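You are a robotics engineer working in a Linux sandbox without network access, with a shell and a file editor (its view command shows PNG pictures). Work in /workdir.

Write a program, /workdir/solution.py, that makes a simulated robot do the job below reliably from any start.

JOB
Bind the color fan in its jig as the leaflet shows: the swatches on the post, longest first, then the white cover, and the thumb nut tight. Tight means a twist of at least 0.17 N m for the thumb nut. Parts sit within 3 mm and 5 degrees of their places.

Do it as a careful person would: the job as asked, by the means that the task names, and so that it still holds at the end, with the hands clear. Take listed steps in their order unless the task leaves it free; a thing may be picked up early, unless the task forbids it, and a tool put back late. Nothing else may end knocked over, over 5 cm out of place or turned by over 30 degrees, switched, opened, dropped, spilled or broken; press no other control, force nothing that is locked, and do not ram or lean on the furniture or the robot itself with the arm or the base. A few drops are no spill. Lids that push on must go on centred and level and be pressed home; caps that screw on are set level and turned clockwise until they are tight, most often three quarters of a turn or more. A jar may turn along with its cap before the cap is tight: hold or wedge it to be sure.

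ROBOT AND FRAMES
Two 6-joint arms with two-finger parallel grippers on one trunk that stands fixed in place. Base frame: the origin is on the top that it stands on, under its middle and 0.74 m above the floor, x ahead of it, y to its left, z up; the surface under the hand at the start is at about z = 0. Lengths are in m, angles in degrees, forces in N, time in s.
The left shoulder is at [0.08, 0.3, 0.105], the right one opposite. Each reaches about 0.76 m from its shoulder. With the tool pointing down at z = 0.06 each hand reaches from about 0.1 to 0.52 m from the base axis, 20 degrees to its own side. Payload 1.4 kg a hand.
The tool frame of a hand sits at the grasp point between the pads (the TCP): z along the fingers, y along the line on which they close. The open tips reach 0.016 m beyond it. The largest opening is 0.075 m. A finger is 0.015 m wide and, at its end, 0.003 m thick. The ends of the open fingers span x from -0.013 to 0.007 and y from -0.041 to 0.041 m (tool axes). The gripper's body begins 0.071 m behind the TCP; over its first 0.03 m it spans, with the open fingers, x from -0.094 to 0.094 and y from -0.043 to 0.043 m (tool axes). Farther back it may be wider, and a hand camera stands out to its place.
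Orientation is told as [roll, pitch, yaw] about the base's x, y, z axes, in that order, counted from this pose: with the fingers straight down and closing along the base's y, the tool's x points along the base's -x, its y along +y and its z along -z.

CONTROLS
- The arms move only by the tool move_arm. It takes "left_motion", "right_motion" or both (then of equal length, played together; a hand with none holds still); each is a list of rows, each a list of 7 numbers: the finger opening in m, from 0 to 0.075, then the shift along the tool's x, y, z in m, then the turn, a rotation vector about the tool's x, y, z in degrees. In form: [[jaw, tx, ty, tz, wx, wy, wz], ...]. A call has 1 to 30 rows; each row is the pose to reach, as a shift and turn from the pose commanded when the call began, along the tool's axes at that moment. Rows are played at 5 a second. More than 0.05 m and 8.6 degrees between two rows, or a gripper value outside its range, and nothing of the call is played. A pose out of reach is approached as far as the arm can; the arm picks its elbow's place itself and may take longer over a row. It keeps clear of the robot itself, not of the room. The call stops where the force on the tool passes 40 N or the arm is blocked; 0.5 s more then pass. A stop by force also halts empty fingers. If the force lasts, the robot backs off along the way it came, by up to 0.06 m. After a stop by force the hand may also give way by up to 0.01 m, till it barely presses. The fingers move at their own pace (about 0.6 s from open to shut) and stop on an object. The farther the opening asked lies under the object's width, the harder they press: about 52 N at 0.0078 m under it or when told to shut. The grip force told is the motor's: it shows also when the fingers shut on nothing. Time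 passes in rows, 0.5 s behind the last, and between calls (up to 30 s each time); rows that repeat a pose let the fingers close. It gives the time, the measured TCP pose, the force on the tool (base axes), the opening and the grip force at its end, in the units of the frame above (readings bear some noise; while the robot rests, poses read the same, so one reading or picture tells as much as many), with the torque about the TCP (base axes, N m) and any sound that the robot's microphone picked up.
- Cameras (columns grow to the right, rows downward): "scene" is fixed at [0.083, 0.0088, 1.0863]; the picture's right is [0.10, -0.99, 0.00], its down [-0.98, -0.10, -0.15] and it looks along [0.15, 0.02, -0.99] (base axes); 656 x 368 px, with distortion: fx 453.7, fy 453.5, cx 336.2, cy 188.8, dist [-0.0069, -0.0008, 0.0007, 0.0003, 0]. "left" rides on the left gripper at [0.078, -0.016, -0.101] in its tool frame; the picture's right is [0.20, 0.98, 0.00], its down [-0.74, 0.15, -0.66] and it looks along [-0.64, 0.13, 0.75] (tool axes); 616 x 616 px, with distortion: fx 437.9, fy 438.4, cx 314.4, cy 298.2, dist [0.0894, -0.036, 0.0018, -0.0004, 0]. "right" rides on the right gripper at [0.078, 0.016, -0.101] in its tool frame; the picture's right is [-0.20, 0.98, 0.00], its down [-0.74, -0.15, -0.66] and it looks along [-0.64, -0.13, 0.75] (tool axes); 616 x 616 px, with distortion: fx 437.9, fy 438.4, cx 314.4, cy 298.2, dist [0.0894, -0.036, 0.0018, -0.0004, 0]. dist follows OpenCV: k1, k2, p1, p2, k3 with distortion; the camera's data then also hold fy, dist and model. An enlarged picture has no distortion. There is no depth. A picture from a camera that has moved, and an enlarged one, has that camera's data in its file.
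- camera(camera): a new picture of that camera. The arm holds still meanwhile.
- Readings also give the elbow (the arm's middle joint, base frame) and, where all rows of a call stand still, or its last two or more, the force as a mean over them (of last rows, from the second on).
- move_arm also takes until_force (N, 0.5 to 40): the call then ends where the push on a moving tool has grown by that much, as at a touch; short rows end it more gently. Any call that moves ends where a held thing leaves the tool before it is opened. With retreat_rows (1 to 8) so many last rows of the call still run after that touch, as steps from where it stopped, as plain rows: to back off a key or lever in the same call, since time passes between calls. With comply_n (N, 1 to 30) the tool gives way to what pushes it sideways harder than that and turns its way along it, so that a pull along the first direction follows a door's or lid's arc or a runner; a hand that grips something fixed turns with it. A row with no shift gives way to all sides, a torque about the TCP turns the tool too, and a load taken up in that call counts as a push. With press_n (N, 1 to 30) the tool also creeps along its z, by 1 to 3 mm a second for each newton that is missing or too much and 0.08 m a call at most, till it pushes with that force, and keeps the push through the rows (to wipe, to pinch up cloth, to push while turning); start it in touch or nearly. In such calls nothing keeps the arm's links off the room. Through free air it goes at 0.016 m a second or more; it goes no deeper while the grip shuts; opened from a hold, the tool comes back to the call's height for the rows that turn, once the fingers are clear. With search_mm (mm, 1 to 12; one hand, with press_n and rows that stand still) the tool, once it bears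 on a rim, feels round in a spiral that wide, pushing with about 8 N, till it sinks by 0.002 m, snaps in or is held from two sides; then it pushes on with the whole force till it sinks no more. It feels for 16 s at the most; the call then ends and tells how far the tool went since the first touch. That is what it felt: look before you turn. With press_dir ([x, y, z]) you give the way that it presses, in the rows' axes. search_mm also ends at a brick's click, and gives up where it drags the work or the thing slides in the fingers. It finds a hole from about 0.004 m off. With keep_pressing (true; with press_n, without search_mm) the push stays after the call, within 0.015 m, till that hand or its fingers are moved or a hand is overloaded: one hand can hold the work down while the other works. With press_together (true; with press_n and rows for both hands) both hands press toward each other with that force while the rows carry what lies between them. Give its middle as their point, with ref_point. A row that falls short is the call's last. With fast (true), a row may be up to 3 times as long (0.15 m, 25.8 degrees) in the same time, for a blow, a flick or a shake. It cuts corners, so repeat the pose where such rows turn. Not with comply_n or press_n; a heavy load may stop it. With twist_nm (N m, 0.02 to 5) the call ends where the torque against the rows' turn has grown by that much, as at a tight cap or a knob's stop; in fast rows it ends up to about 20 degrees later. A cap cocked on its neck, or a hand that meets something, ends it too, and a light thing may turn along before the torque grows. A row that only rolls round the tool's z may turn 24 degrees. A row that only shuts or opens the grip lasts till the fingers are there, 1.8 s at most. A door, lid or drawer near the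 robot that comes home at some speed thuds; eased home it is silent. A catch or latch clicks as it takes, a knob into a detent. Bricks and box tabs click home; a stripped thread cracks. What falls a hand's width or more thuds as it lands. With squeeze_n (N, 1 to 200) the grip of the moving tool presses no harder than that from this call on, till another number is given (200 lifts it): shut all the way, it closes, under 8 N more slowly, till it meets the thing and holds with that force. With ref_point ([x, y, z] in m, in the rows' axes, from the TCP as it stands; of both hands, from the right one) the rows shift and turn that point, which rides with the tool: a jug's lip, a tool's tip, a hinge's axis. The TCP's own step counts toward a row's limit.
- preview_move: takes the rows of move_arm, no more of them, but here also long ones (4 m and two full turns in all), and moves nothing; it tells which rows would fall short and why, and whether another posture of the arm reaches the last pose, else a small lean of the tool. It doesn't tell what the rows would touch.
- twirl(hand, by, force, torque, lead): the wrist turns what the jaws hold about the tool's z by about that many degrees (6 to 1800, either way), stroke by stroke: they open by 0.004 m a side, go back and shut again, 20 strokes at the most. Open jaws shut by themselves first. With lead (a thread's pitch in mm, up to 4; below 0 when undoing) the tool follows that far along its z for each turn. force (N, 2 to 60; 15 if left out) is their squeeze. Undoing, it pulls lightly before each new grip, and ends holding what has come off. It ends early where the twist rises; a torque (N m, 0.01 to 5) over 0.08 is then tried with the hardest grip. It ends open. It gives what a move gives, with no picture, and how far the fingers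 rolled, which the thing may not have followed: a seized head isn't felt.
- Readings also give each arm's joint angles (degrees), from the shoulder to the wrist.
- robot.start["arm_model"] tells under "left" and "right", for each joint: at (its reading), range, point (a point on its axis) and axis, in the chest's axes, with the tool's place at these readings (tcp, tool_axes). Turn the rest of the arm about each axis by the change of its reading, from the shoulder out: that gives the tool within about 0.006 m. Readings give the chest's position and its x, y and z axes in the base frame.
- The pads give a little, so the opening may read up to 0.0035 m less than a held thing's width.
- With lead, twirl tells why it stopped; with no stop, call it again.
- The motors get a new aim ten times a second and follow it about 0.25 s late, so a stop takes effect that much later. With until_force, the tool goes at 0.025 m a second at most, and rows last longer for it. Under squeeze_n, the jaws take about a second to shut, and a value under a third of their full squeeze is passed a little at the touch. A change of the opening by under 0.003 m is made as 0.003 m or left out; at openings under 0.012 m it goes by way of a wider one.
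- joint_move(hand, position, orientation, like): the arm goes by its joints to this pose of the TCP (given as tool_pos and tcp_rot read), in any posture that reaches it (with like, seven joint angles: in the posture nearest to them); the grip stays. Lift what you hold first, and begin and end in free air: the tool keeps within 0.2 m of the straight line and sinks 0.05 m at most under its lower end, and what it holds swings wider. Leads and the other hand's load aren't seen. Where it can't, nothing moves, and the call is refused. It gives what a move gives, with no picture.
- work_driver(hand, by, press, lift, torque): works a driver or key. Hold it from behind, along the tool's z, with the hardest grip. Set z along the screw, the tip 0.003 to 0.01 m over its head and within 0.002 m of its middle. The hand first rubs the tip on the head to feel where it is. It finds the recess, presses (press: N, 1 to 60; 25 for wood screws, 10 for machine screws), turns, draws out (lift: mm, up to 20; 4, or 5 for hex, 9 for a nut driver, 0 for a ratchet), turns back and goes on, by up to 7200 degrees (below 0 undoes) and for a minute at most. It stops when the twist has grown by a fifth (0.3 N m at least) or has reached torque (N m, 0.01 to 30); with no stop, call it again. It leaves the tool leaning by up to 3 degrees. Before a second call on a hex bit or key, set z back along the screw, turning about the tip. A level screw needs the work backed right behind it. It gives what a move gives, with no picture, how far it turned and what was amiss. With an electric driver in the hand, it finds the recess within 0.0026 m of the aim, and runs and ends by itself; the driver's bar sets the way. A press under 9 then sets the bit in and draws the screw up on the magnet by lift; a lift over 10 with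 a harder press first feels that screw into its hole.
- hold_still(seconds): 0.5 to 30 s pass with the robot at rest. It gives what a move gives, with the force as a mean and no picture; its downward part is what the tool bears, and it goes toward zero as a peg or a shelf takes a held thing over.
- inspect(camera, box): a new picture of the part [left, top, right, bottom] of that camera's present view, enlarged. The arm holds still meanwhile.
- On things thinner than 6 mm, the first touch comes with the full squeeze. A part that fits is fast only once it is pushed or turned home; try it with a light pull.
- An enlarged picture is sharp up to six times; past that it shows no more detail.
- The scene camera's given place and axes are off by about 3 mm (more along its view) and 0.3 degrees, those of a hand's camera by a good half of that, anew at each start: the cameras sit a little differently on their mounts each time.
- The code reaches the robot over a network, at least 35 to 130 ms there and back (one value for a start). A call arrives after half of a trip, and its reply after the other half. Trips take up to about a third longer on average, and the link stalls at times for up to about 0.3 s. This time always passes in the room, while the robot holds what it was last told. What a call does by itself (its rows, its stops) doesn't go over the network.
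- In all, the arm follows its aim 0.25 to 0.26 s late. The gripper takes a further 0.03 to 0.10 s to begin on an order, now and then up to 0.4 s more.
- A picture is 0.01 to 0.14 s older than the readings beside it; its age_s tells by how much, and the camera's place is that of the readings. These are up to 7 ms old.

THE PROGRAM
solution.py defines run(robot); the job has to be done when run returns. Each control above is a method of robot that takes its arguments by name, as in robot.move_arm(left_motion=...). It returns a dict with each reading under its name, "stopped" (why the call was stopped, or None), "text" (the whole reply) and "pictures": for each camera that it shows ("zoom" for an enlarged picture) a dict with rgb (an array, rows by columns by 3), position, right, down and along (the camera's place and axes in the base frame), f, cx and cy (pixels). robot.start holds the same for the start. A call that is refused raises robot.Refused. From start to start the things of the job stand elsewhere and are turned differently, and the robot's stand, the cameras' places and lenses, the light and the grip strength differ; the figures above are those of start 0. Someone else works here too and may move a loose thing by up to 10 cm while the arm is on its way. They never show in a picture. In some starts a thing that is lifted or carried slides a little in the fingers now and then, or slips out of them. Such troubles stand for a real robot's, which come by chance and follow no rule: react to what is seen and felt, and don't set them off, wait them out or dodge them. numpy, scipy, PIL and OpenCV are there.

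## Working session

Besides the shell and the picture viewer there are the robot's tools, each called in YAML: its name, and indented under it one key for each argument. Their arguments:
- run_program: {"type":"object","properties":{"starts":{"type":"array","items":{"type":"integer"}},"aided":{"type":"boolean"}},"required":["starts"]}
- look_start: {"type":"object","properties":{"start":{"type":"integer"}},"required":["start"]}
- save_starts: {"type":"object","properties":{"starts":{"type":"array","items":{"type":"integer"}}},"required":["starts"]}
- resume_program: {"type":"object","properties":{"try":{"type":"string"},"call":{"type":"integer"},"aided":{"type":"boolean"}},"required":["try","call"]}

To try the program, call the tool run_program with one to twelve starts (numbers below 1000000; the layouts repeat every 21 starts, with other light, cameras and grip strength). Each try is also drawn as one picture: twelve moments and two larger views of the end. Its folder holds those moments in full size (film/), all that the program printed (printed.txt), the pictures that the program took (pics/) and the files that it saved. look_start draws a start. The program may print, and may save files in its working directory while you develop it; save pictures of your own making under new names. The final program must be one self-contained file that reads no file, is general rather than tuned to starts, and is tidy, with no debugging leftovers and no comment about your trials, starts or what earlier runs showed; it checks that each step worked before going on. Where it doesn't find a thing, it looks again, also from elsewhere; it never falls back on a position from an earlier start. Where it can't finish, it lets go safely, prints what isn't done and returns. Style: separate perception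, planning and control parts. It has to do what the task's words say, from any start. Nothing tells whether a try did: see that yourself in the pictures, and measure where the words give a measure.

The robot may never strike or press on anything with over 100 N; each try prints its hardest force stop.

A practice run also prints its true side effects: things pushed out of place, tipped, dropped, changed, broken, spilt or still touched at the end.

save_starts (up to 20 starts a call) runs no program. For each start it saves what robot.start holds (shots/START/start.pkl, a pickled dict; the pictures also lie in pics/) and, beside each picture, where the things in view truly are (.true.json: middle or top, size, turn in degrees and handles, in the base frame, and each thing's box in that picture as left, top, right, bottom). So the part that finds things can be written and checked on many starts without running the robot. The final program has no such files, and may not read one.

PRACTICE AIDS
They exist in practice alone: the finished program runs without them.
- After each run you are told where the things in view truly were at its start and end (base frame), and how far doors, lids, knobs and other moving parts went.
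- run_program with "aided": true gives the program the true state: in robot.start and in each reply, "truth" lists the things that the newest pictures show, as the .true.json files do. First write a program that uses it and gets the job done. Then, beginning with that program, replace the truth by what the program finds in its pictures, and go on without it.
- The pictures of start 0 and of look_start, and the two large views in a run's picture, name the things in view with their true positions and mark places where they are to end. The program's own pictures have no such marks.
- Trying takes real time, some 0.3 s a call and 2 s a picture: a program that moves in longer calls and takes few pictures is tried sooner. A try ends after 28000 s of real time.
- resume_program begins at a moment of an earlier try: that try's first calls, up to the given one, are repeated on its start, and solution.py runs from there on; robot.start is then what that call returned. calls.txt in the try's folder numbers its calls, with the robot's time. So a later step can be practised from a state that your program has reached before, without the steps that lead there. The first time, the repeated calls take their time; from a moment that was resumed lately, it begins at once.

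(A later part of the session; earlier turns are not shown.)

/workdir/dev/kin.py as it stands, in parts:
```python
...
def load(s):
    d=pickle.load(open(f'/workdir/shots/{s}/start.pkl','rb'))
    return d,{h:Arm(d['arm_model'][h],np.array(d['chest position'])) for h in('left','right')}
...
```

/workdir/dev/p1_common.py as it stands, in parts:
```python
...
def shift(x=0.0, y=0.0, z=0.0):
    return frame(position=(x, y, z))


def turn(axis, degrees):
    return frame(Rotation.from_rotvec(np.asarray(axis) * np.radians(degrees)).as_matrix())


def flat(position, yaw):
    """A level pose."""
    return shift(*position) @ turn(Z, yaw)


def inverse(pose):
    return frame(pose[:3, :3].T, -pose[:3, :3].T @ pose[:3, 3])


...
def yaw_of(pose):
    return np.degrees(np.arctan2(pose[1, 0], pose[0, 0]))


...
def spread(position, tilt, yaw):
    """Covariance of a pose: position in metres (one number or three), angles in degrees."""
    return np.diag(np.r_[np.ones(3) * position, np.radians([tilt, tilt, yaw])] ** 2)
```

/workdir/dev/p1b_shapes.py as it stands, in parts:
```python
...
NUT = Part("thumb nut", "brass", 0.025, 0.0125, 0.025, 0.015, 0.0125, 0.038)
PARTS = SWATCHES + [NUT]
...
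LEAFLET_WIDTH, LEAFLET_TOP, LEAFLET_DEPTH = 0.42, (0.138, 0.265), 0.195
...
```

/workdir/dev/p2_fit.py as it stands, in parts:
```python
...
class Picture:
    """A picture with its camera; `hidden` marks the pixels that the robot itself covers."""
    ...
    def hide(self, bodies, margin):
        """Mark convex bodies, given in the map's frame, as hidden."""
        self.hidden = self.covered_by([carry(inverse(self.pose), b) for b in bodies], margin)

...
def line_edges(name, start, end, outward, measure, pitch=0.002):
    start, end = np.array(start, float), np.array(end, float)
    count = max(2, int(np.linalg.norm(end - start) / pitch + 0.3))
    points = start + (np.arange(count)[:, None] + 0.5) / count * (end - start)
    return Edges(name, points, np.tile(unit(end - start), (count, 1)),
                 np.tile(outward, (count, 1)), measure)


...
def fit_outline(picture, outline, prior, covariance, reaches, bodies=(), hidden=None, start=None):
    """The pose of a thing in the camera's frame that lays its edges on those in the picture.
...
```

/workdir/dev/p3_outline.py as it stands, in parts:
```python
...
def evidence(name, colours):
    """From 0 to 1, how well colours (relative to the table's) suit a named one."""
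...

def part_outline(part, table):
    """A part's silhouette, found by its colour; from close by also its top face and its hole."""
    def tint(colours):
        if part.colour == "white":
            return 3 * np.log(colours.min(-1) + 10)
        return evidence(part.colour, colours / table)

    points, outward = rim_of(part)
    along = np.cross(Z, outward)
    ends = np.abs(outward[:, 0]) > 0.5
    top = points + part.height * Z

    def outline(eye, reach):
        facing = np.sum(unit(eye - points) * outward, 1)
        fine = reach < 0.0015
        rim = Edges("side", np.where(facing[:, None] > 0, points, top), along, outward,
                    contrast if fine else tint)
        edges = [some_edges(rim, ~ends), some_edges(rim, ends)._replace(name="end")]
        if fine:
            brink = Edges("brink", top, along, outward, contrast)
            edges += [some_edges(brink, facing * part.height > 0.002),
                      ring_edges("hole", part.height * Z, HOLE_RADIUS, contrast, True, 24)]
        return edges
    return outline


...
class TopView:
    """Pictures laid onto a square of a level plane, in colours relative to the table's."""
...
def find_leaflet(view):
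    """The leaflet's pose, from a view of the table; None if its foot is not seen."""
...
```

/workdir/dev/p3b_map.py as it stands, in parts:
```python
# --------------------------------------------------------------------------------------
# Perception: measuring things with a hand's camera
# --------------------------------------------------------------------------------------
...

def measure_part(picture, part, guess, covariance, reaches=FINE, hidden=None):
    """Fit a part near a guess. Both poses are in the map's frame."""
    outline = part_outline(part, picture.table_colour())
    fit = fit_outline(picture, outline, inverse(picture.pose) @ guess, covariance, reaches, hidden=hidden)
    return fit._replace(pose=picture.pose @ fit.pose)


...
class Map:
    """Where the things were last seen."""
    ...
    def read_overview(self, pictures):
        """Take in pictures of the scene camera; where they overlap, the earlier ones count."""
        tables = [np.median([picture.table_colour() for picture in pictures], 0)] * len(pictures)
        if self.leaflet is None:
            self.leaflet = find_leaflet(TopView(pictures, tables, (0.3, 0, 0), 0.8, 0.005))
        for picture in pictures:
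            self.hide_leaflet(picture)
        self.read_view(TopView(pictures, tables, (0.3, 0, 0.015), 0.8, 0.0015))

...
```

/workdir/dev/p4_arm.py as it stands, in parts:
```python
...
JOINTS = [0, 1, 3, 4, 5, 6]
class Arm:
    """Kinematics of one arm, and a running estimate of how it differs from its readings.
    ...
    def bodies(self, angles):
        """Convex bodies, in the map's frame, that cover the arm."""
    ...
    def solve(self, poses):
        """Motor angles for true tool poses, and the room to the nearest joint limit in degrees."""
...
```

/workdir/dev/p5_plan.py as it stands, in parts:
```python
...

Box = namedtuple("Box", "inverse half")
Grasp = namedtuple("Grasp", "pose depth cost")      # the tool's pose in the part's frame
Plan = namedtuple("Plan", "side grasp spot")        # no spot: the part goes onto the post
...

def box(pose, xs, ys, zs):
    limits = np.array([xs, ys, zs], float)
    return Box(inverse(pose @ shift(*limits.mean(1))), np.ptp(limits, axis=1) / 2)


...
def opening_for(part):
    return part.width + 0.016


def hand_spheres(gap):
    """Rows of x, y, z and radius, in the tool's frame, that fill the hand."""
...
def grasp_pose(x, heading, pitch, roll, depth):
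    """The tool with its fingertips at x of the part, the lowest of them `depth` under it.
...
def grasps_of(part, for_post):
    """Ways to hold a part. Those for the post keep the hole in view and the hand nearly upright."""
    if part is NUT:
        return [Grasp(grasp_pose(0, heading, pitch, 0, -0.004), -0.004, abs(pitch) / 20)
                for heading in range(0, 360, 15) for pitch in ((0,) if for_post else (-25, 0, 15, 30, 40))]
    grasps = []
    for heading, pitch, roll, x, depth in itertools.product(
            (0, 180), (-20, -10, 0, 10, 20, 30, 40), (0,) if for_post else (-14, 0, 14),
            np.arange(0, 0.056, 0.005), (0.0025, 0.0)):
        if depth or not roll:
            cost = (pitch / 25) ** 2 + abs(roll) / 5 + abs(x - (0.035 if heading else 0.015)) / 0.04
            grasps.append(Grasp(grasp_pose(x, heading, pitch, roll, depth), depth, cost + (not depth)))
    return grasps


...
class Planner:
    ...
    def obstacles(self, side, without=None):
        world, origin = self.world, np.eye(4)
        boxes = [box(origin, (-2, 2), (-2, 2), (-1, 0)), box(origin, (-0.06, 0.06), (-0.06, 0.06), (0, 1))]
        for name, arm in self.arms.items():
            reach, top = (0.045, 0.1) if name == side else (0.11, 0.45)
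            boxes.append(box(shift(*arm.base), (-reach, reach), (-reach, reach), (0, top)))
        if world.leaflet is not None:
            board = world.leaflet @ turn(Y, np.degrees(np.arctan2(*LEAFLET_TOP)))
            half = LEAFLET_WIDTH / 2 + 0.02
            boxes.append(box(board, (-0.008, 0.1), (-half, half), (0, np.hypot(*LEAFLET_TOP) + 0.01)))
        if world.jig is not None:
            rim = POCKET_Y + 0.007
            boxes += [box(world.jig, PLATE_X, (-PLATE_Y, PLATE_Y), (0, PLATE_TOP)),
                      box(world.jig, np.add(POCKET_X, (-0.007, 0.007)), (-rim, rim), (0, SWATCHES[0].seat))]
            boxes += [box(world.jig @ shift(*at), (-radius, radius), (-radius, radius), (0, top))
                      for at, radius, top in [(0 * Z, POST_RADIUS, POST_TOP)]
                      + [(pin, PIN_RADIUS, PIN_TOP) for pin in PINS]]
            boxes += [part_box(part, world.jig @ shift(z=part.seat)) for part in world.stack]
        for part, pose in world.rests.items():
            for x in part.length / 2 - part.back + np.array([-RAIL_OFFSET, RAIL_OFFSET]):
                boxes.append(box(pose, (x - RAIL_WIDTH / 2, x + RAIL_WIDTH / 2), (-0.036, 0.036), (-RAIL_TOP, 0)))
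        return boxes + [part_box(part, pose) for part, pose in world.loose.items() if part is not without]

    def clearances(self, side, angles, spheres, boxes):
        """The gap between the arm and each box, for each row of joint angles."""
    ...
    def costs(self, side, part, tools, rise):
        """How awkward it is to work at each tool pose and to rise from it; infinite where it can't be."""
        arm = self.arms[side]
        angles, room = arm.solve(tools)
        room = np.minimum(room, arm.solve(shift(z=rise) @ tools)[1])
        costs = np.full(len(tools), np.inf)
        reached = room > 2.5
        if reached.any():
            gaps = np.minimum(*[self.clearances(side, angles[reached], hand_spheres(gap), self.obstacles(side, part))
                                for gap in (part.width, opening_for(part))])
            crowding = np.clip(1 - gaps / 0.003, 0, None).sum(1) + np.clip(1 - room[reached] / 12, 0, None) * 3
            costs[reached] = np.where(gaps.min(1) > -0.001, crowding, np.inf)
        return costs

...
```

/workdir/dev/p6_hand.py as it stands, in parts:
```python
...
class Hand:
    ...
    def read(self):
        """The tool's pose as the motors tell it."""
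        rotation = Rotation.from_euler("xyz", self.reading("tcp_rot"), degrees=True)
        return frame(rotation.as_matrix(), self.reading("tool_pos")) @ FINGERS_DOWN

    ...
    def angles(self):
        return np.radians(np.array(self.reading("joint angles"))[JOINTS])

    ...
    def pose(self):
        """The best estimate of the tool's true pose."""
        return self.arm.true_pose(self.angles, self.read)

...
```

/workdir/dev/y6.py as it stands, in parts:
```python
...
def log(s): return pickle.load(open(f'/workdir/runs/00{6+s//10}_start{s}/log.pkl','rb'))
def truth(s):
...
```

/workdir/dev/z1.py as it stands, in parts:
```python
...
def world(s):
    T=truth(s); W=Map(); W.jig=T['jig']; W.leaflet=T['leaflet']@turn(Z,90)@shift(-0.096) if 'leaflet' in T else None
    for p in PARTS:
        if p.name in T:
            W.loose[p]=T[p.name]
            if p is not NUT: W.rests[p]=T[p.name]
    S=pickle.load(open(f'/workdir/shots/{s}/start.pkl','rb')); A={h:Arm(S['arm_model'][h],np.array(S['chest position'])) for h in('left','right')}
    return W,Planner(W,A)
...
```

```bash
cd /workdir; cat > dev/z2.py <<'E'
exec(open('/workdir/dev/z1.py').read().split('if __name__')[0])
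W,P=world(5); pose=W.loose[NUT]; W.loose={NUT:pose}
for pitch in (42,44,48,52):
  for d in (-0.004,):
    G=[Grasp(grasp_pose(0,h,pitch,0,d),d,0) for h in range(0,360,5)]
    for side in ['right']:
        tools=np.array([pose@g.pose for g in G]); a,room=P.arms[side].solve(tools)
        for k in np.nonzero(room>0)[0]:
            c=P.clearances(side,a[k:k+1],hand_spheres(0.04),P.obstacles(side,NUT))[0]; print(pitch,5*k,room[k].round(1),np.degrees(a[k]).round(),[(int(i),round(c[i]*1e3)) for i in np.argsort(c)[:3]])
E
python dev/z2.py; python - <<'E'
import cv2,pickle
import numpy as np
L=pickle.load(open('/workdir/runs/006_start5/log.pkl','rb'))
print([e['tag'] for e in L])
im=[e['pic']['rgb'] for e in L if e['tag']=='parkfull'][0]
cv2.imwrite('/workdir/m.png',cv2.resize(np.array(im)[...,::-1],None,fx=2,fy=2))
E
```

```text
42 230 4.9 [ 9. 69. 27. 42. 96.  7.] [(4, -23), (0, 5), (5, 32)]
42 235 7.0 [ 8. 68. 29. 41. 92.  2.] [(4, -21), (0, 5), (5, 30)]
42 240 7.2 [ 8. 68. 29. 41. 88. -2.] [(4, -18), (0, 5), (5, 30)]
42 245 5.4 [ 7. 69. 27. 42. 85. -6.] [(4, -17), (0, 5), (5, 34)]
42 250 0.6 [  6.  71.  23.  45.  81. -10.] [(4, -15), (0, 5), (5, 41)]
44 220 9.1 [ 11.  67.  31.  39. 104.  15.] [(4, -28), (0, 5), (5, 28)]
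44 225 13.7 [ 10.  65.  36.  36. 100.  11.] [(4, -25), (0, 5), (5, 26)]
44 230 16.4 [ 9. 64. 38. 34. 96.  7.] [(4, -24), (0, 5), (5, 28)]
44 235 17.6 [ 8. 63. 40. 33. 92.  2.] [(4, -21), (0, 5), (5, 26)]
44 240 17.7 [ 8. 63. 40. 33. 88. -2.] [(4, -18), (0, 5), (5, 26)]
44 245 16.7 [ 7. 64. 39. 34. 84. -6.] [(4, -17), (0, 5), (5, 30)]
44 250 14.3 [  6.  65.  36.  36.  80. -10.] [(4, -14), (0, 5), (5, 38)]
44 255 10.0 [  5.  67.  32.  39.  76. -15.] [(4, -15), (0, 5), (16, 34)]
44 260 1.9 [  4.  71.  24.  44.  72. -19.] [(4, -12), (0, 5), (16, 23)]
48 205 3.5 [ 14.  71.  26.  43. 118.  28.] [(4, -36), (0, 1), (5, 48)]
48 210 14.7 [ 13.  65.  37.  35. 114.  23.] [(4, -36), (0, 1), (5, 37)]
48 215 21.0 [ 12.  62.  43.  30. 110.  19.] [(4, -32), (0, 1), (5, 28)]
48 220 25.2 [ 11.  60.  47.  26. 106.  15.] [(4, -28), (0, 1), (5, 22)]
48 225 28.1 [ 10.  59.  50.  24. 101.  10.] [(4, -26), (0, 1), (5, 19)]
48 230 29.9 [ 9. 58. 52. 22. 97.  6.] [(4, -24), (0, 1), (5, 22)]
48 235 30.9 [ 8. 58. 53. 21. 93.  2.] [(4, -20), (0, 1), (5, 20)]
48 240 30.9 [ 7. 58. 53. 21. 88. -2.] [(4, -18), (0, 1), (5, 20)]
48 245 30.1 [ 7. 58. 52. 22. 84. -6.] [(4, -15), (0, 1), (5, 25)]
48 250 28.5 [  6.  59.  50.  24.  79. -10.] [(4, -14), (0, 1), (5, 33)]
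48 255 25.8 [  5.  60.  48.  26.  75. -14.] [(4, -13), (0, 1), (16, 30)]
48 260 21.8 [  4.  62.  44.  29.  71. -18.] [(4, -11), (0, 1), (16, 18)]
48 265 15.9 [  3.  65.  38.  34.  67. -23.] [(4, -10), (0, 1), (16, 7)]
48 270 6.0 [  2.  70.  28.  41.  63. -27.] [(4, -8), (16, -2), (0, 1)]
52 200 10.6 [ 15.  68.  33.  37. 124.  32.] [(4, -43), (0, -9), (5, 58)]
52 205 20.9 [ 14.  63.  43.  29. 120.  27.] [(4, -39), (0, -9), (5, 45)]
52 210 27.4 [ 14.  60.  49.  23. 116.  22.] [(4, -36), (0, -9), (5, 34)]
52 215 32.1 [ 13.  58.  54.  19. 111.  18.] [(4, -32), (0, -9), (5, 24)]
52 220 35.6 [ 12.  56.  58.  16. 107.  14.] [(4, -28), (0, -9), (5, 18)]
52 225 38.0 [ 11.  55.  60.  14. 102.  10.] [(4, -27), (0, -9), (5, 15)]
52 230 39.6 [10. 54. 62. 12. 98.  6.] [(4, -23), (0, -9), (5, 18)]
52 235 40.4 [ 9. 54. 62. 11. 93.  2.] [(4, -20), (0, -9), (5, 16)]
52 240 40.4 [ 7. 54. 62. 11. 88. -2.] [(4, -17), (0, -9), (5, 16)]
52 245 39.7 [ 6. 54. 62. 12. 83. -5.] [(4, -15), (0, -9), (5, 21)]
52 250 38.3 [ 5. 55. 60. 13. 78. -9.] [(4, -14), (0, -9), (5, 30)]
52 255 36.0 [  4.  56.  58.  16.  74. -13.] [(4, -13), (0, -9), (16, 28)]
52 260 32.7 [  3.  58.  55.  19.  69. -17.] [(4, -11), (0, -9), (16, 15)]
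52 265 28.3 [  2.  60.  50.  23.  65. -21.] [(0, -9), (4, -9), (16, 3)]
52 270 22.1 [  2.  63.  44.  28.  61. -26.] [(0, -9), (16, -8), (4, -7)]
52 275 12.7 [  1.  67.  35.  35.  57. -31.] [(16, -18), (0, -9), (4, -5)]
['lefttips', 'righttips', 'parkfull', 'park', 'park', 'park', 'park', 'park', 'park', 'lefttips', 'righttips']
```

View /workdir/m.png

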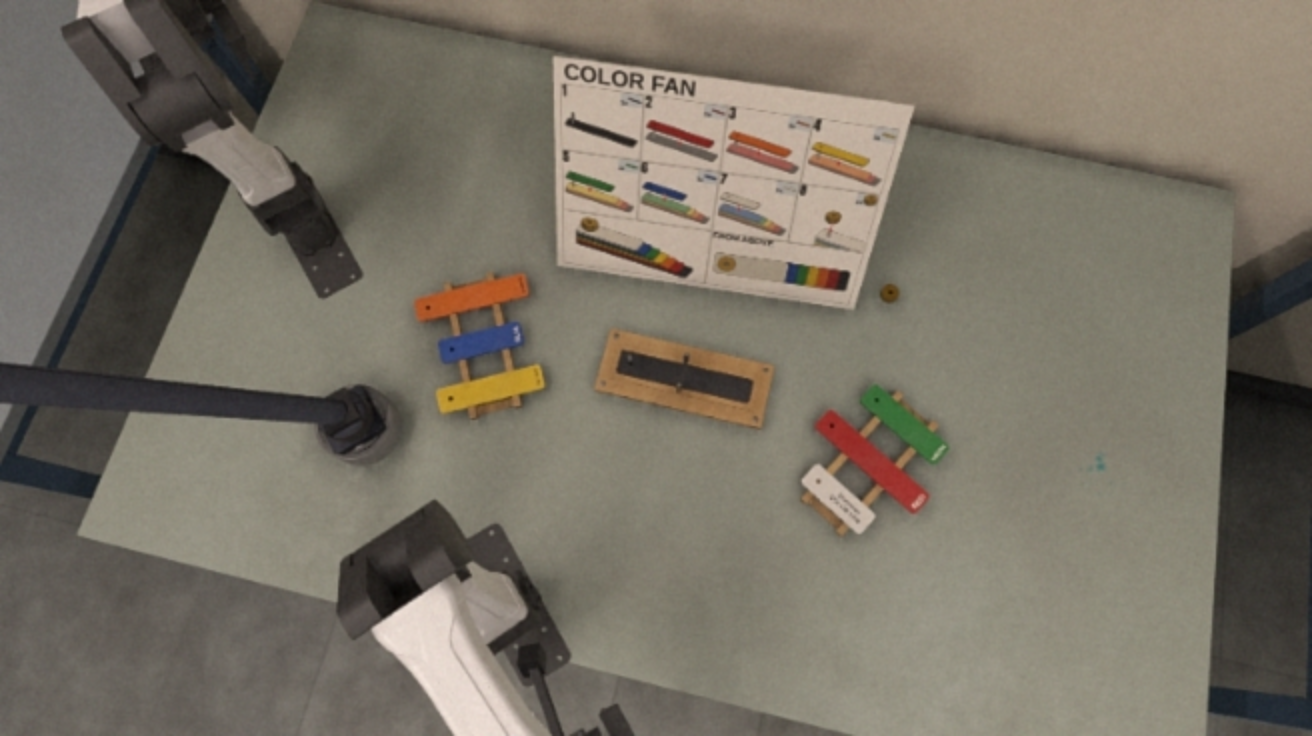

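```bash
cd /workdir; python - <<'E'
s=open('dev/p3_outline.py').read()
s=s.replace('''def part_outline(part, table):''','''def leaflet_outline(table):
    """The foot and the lower halves of the sides of the leaflet's board."""
    def paper(colours):
        return evidence("white", colours / table)

    half, (x, z) = LEAFLET_WIDTH / 2, np.multiply(LEAFLET_TOP, 0.6)
    edges = [line_edges("foot", (0, -half, 0), (0, half, 0), -X, paper, 0.008)]
    edges += [line_edges("side", (0, side * half, 0), (x, side * half, z), side * Y, paper, 0.005)
              for side in (-1, 1)]
    return lambda eye, reach: edges


def part_outline(part, table):''')
open('dev/p3_outline.py','w').write(s)
s=open('dev/p3b_map.py').read()
s=s.replace('''            self.leaflet = find_leaflet(TopView(pictures, tables, (0.3, 0, 0), 0.8, 0.005))
''','''            self.leaflet = measure_leaflet(pictures, tables)
''')
s=s.replace('''def measure_part(''','''def measure_leaflet(pictures, tables):
    """The leaflet's pose from pictures of the scene camera; None if it is not seen."""
    guess = find_leaflet(TopView(pictures, tables, (0.3, 0, 0), 0.8, 0.005))
    if guess is None:
        return None
    fits = [(fit_outline(picture, leaflet_outline(table), inverse(picture.pose) @ guess,
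                         spread((0.01, 0.02, 0.001), 0.2, 2), (0.03, 0.015, 0.008, 0.004)), picture)
            for picture, table in zip(pictures, tables)]
    fit, picture = min(fits, key=lambda pair: np.trace(pair[0].covariance[:2, :2]))
    pose = picture.pose @ fit.pose
    return flat((*pose[:2, 3], 0), yaw_of(pose))


def measure_part(''')
s=s.replace('# Perception: measuring things with a hand\'s camera','# Perception: measuring things')
open('dev/p3b_map.py','w').write(s)
s=open('dev/p5_plan.py').read()
s=s.replace('''Box = namedtuple("Box", "inverse half")
''','''Box = namedtuple("Box", "inverse half berth")       # berth: the gap that is liked round it
''')
s=s.replace('''def box(pose, xs, ys, zs):
    limits = np.array([xs, ys, zs], float)
    return Box(inverse(pose @ shift(*limits.mean(1))), np.ptp(limits, axis=1) / 2)''','''def box(pose, xs, ys, zs, berth=0.003):
    limits = np.array([xs, ys, zs], float)
    return Box(inverse(pose @ shift(*limits.mean(1))), np.ptp(limits, axis=1) / 2, berth)''')
s=s.replace('''            half = LEAFLET_WIDTH / 2 + 0.02
            boxes.append(box(board, (-0.008, 0.1), (-half, half), (0, np.hypot(*LEAFLET_TOP) + 0.01)))''','''            half = LEAFLET_WIDTH / 2
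            boxes.append(box(board, (0, 0.1), (-half, half), (0, np.hypot(*LEAFLET_TOP)), 0.025))''')
s=s.replace('''            gaps = np.minimum(*[self.clearances(side, angles[reached], hand_spheres(gap), self.obstacles(side, part))
                                for gap in (part.width, opening_for(part))])
            crowding = np.clip(1 - gaps / 0.003, 0, None).sum(1) + np.clip(1 - room[reached] / 12, 0, None) * 3
''','''            boxes = self.obstacles(side, part)
            spheres = np.vstack([hand_spheres(part.width), hand_spheres(opening_for(part))])
            gaps = self.clearances(side, angles[reached], spheres, boxes)
            berths = np.array([obstacle.berth for obstacle in boxes])
            crowding = 250 * np.clip(berths - gaps, 0, None).sum(1) + np.clip(3 - room[reached] / 4, 0, None)
''')
s=s.replace('''        return [Grasp(grasp_pose(0, heading, pitch, 0, -0.004), -0.004, abs(pitch) / 20)
                for heading in range(0, 360, 15) for pitch in ((0,) if for_post else (-25, 0, 15, 30, 40))]
''','''        leans = [(0, 0)] if for_post else itertools.product((-25, 0, 15, 30, 40, 45), (-14, 0, 14))
        return [Grasp(grasp_pose(0, heading, pitch, roll, -0.004), -0.004, abs(pitch) / 20 + abs(roll) / 10)
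                for pitch, roll in leans for heading in range(0, 360, 10)]
''')
open('dev/p5_plan.py','w').write(s)
E
cat > dev/y8.py <<'E'
exec(open('/workdir/dev/z1.py').read().split('if __name__')[0])
for s in range(20):
    S=pickle.load(open(f'/workdir/shots/{s}/start.pkl','rb')); A={h:Arm(S['arm_model'][h],np.array(S['chest position'])) for h in('left','right')}; T=truth(s); P=[]; t0=time.time()
    for rd,pic in [(e['read'],e['pic']) for t in('park','parkfull') for e in log(s) if e['tag']==t]+[(S,S['pictures']['scene'])]:
        p=Picture(pic); p.hide([b for h in A for b in A[h].bodies(np.radians(np.array(rd[h+'_joint angles'])[JOINTS]))],0.008); P.append(p)
    W=Map(); W.read_overview(P); o='%2d'%s
    def e(a,b): d=inverse(a)@b; return '%3.0f %3.0f %4.0f'%(d[0,3]*1e3,d[1,3]*1e3,yaw_of(d))
    o+=' L '+(e(T['leaflet']@turn(Z,90)@shift(-0.096),W.leaflet) if 'leaflet' in T else '')+' J '+e(T['jig'],W.jig)
    for part in PARTS: o+=' |'+(e(T[part.name],W.loose[part]) if part in W.loose and part.name in T else '     -      ')
    print(o,'%.0fs'%(time.time()-t0))
E
python dev/y8.py > o1.txt 2>&1 & python dev/z1.py 5 2 0 11 15 19 > o2.txt 2>&1; wait; cat o1.txt o2.txt
```

```text
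 0 L  -2  -5    1 J   6  -5   -0 |  6  -2    0 |  5  -7   -0 |  7  -6   -0 |  6  -2    0 |  6  -6   -0 |  7  -2    0 |  4   6 -171 3s
 1 L  -2   5   -0 J  -6  -5   -0 | -8  -3   -0 | -5  -1   -0 | -4   0   -0 | -7  -4   -0 | -5  -1    1 | -8  -3   -0 |  1  -6  165 3s
 2 L   2   1    0 J  -2  -1   -0 | -2  -0   -0 | -3   1   -0 | -2  -0   -0 | -2  -1   -0 | -2   2   -0 | -0  -1   -0 | -0   2   -5 3s
 3 L   8   7    0 J  -6   3   -0 | -9  -0   -0 | -9   5   -0 | -9   5   -0 | -9  -1   -0 | -9   5   -0 | -9  -1   -0 |     -       3s
 4 L   3  -1    0 J  -0  -1   -0 |  2   1   -0 |  1   1   -0 |  1   1   -1 |  2   0   -0 |  1   1   -0 |  2  -0   -0 |  0  -0   82 3s
 5 L   3   5    0 J  -6  -1   -0 | -7  -3   -0 | -3   3    0 | -2   3    0 | -5  -4   -0 | -4   3    0 | -6  -3   -0 |  6   3 -130 3s
 6 L  J  -1  -4   -0 |  1   0   -0 | -0  -3   -0 | -1  -3   -0 |  1  -0   -0 |  0  -3   -0 |     -       | -1  -2   26 3s
 7 L   8   2   -0 J  -5   1    1 | -6   6   -0 | -4   1    1 |     -       | -6   6   -0 | -2   1    1 | -4   7   -0 |  2  -4 -109 2s
 8 L   6   4   -0 J  -5   3   -0 | -5   2   -0 | -2   8   -1 | -4   7   -1 | -6   1   -0 | -3   7   -1 | -4   2   -0 | -5   1  120 2s
 9 L  11   7   -0 J  -7   4   -0 | -8   4   -0 | -7   8   -1 | -7   7   -1 | -9   3   -0 | -9   7   -1 |-10   3   -0 |  4   8  -31 2s
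10 L   0   2    0 J   1  -4   -0 | -0  -1   -0 |  0  -3   -0 |  2  -2   -0 | -1  -2   -0 |  1  -2   -0 | -1  -1   -0 |  3   2 -174 2s
11 L   1  -0   -0 J   1  -3   -0 | -0  -3   -0 |  0   0   -0 |  0  -0   -0 | -0  -3   -0 | -1  -1   -0 |  0  -2   -0 |  1  -1   70 3s
12 L   7   2   -0 J  -2   3   -0 | -0   4   -1 | -4   6   -0 | -3   6   -0 | -0   4   -1 | -2   6   -0 |     -       |  1   6   57 2s
13 L   6   1   -1 J  -6  -2   -0 | -4   1   -0 | -4   1   -0 | -4   1   -0 | -4  -0   -0 | -3   1   -0 | -2   1   -0 | -4  -2  114 2s
14 L  -2  -1    0 J  -3  -4   -0 | -3  -4   -0 |  1  -2   -0 |  1  -1   -0 | -4  -4   -0 |  2  -1   -0 | -3  -2   -0 | -2   3   27 2s
15 L   6  -7   -0 J   5   1   -0 |  7   5   -0 |  7   1    0 |  7   1    0 |  6   4   -0 |  8   2    0 |     -       |  6   1   72 2s
16 L   1   6   -0 J -14  -3   -0 |-11  -3   -0 |-10  -0    0 |     -       |-10  -3   -0 | -8  -1    1 |     -       | -9   8   32 3s
17 L   5  -6    0 J   1  -1   -0 |  4   2   -0 |  3   2    1 |  3   2    1 |  4   1    1 |  1   3   -0 |  6   3   -0 |  2   0   73 2s
18 L   0   3   -0 J  -6  -3   -0 | -6  -3   -0 | -4   3   -1 | -4   3   -1 | -5  -3   -0 | -5   3   -1 | -5  -2   -0 |  0   6  -64 3s
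19 L   5  -3    0 J   4   3   -0 |  1   2   -0 |  2   5   -0 |  4   4   -0 |  2   3   -0 |  3   3   -0 |  4   3   -0 |  4   1   53 3s
 5 | r x 15 h  0 p 10 | r x 15 h  0 p 10 | r x 40 h-180 p 10 | r x 35 h -2 p 10 r 14 -> (0.33 -0.24 -45) r x 15 h  0 p -0 d0.0 | r x 35 h-180 p -0 | r x 20 h  0 p -0 | NONE 7s
 2 | r x 20 h-180 p -0 | l x 15 h  0 p 10 | l x 10 h  0 p 10 | r x 35 h-180 p -0 | l x 25 h  0 p 10 | r x 35 h-180 p -0 | r x 0 h 80 p -0 d-4.0 2s
 0 | r x 20 h-180 p -0 | l x 15 h  0 p 10 | l x 10 h  0 p 10 | r x 35 h-180 p -0 | r x 35 h-180 p 10 | r x 35 h-180 p -0 | r x 0 h 60 p -0 d-4.0 2s
11 | r x 15 h  0 p 30 | r x 10 h-180 p-10 | r x 45 h-180 p-20 | r x 0 h -7 p 30 r 12 -> (0.39 -0.30 -45) r x 15 h  0 p -0 d0.0 | r x 35 h-180 p-20 | r x 20 h  0 p 20 | r x 0 h  0 p -0 d-4.0 4s
15 | r x 20 h-180 p -0 | l x 10 h  0 p 10 | l x 5 h  0 p 10 | r x 35 h-180 p -0 | r x 35 h-180 p 10 | r x 35 h-180 p-10 | r x 0 h 170 p -0 d-4.0 2s
19 | r x 0 h-180 p-10 | l x 5 h  0 p 10 | l x 5 h  0 p 10 | r x 35 h-180 p-10 | r x 35 h-180 p 10 | r x 40 h  0 p-20 | r x 0 h -60 p -0 d-4.0 2s
```

```bash
cd /workdir; cat > dev/z2.py <<'E'
exec(open('/workdir/dev/z1.py').read().split('if __name__')[0])
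W,P=world(5); pose=W.loose[NUT]; W.loose={NUT:pose}; side='right'
for gap in(0.041,0.035):
 for pitch in (40,45,48):
  for roll in (-25,-14,0,14,25):
    G=[Grasp(grasp_pose(0,h,pitch,roll,-0.004),0,0) for h in range(0,360,10)]
    tools=np.array([pose@g.pose for g in G]); a,room=P.arms[side].solve(tools); r2=P.arms[side].solve(shift(z=0.015)@tools)[1]
    ok=np.nonzero(room>2.5)[0]
    if len(ok):
        c=P.clearances(side,a[ok],hand_spheres(gap),P.obstacles(side,NUT)); j=c[:,1:].min(1).argmax(); k=ok[j]
        print(gap,pitch,roll,10*k,room[k].round(1),r2[k].round(1),np.degrees(a[k]).round(),[(int(i),round(c[j,i]*1e3)) for i in np.argsort(c[j])[:3]])
E
python dev/z2.py
```

```text
0.041 40 -25 300 23.0 19.9 [  5.  61.  45.  31.  70. -48.] [(4, -4), (0, -2), (16, 5)]
0.041 40 -14 270 9.6 2.9 [  7.  67.  32.  40.  82. -25.] [(4, -11), (0, 1), (16, 34)]
0.041 40 14 220 7.8 -0.2 [ 6. 68. 30. 40. 87. 12.] [(4, -4), (0, 1), (5, 33)]
0.041 40 25 220 14.3 9.9 [ 3. 66. 36. 34. 74. 10.] [(0, -2), (4, 7), (5, 32)]
0.041 45 -25 290 36.3 34.3 [  6.  56.  58.  18.  74. -37.] [(4, -6), (0, -4), (16, 2)]
0.041 45 -14 280 21.7 18.5 [  5.  62.  44.  31.  72. -32.] [(4, -2), (0, 1), (16, 6)]
0.041 45 0 260 9.2 2.5 [  4.  68.  31.  39.  72. -19.] [(0, 5), (4, 5), (16, 22)]
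0.041 45 14 240 13.7 9.1 [ 3. 66. 36. 35. 71. -5.] [(0, 1), (4, 6), (16, 39)]
0.041 45 25 230 19.2 15.9 [ 1. 64. 41. 29. 66.  1.] [(0, -4), (4, 10), (5, 36)]
0.041 48 -25 290 40.5 38.8 [  5.  54.  63.  13.  72. -35.] [(0, -11), (4, -4), (16, -3)]
0.041 48 -14 280 28.9 26.4 [  4.  59.  51.  24.  70. -31.] [(0, -4), (16, 1), (4, 1)]
0.041 48 0 260 21.8 18.6 [  4.  62.  44.  29.  71. -18.] [(0, 1), (4, 6), (16, 18)]
0.041 48 14 250 10.1 4.4 [  1.  68.  32.  37.  63. -14.] [(0, -4), (4, 12), (16, 13)]
0.041 48 25 240 11.1 6.4 [-0. 69. 33. 34. 58. -8.] [(0, -11), (16, 14), (4, 15)]
0.035 40 -25 300 23.0 19.9 [  5.  61.  45.  31.  70. -48.] [(4, -2), (0, -1), (16, 5)]
0.035 40 -14 270 9.6 2.9 [  7.  67.  32.  40.  82. -25.] [(4, -10), (0, 1), (16, 34)]
0.035 40 14 220 7.8 -0.2 [ 6. 68. 30. 40. 87. 12.] [(4, -2), (0, 1), (5, 33)]
0.035 40 25 220 14.3 9.9 [ 3. 66. 36. 34. 74. 10.] [(0, -1), (4, 9), (5, 32)]
0.035 45 -25 290 36.3 34.3 [  6.  56.  58.  18.  74. -37.] [(0, -4), (4, -3), (16, 2)]
0.035 45 -14 280 21.7 18.5 [  5.  62.  44.  31.  72. -32.] [(4, -1), (0, 2), (16, 6)]
0.035 45 0 260 9.2 2.5 [  4.  68.  31.  39.  72. -19.] [(0, 5), (4, 8), (16, 22)]
0.035 45 14 240 13.7 9.1 [ 3. 66. 36. 35. 71. -5.] [(0, 2), (4, 9), (16, 39)]
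0.035 45 25 230 19.2 15.9 [ 1. 64. 41. 29. 66.  1.] [(0, -4), (4, 13), (5, 36)]
0.035 48 -25 290 40.5 38.8 [  5.  54.  63.  13.  72. -35.] [(0, -11), (16, -3), (4, -1)]
0.035 48 -14 280 28.9 26.4 [  4.  59.  51.  24.  70. -31.] [(0, -4), (16, 1), (4, 3)]
0.035 48 0 260 21.8 18.6 [  4.  62.  44.  29.  71. -18.] [(0, 1), (4, 9), (16, 18)]
0.035 48 14 250 10.1 4.4 [  1.  68.  32.  37.  63. -14.] [(0, -4), (16, 13), (4, 15)]
0.035 48 25 240 11.1 6.4 [-0. 69. 33. 34. 58. -8.] [(0, -11), (16, 14), (4, 17)]
```

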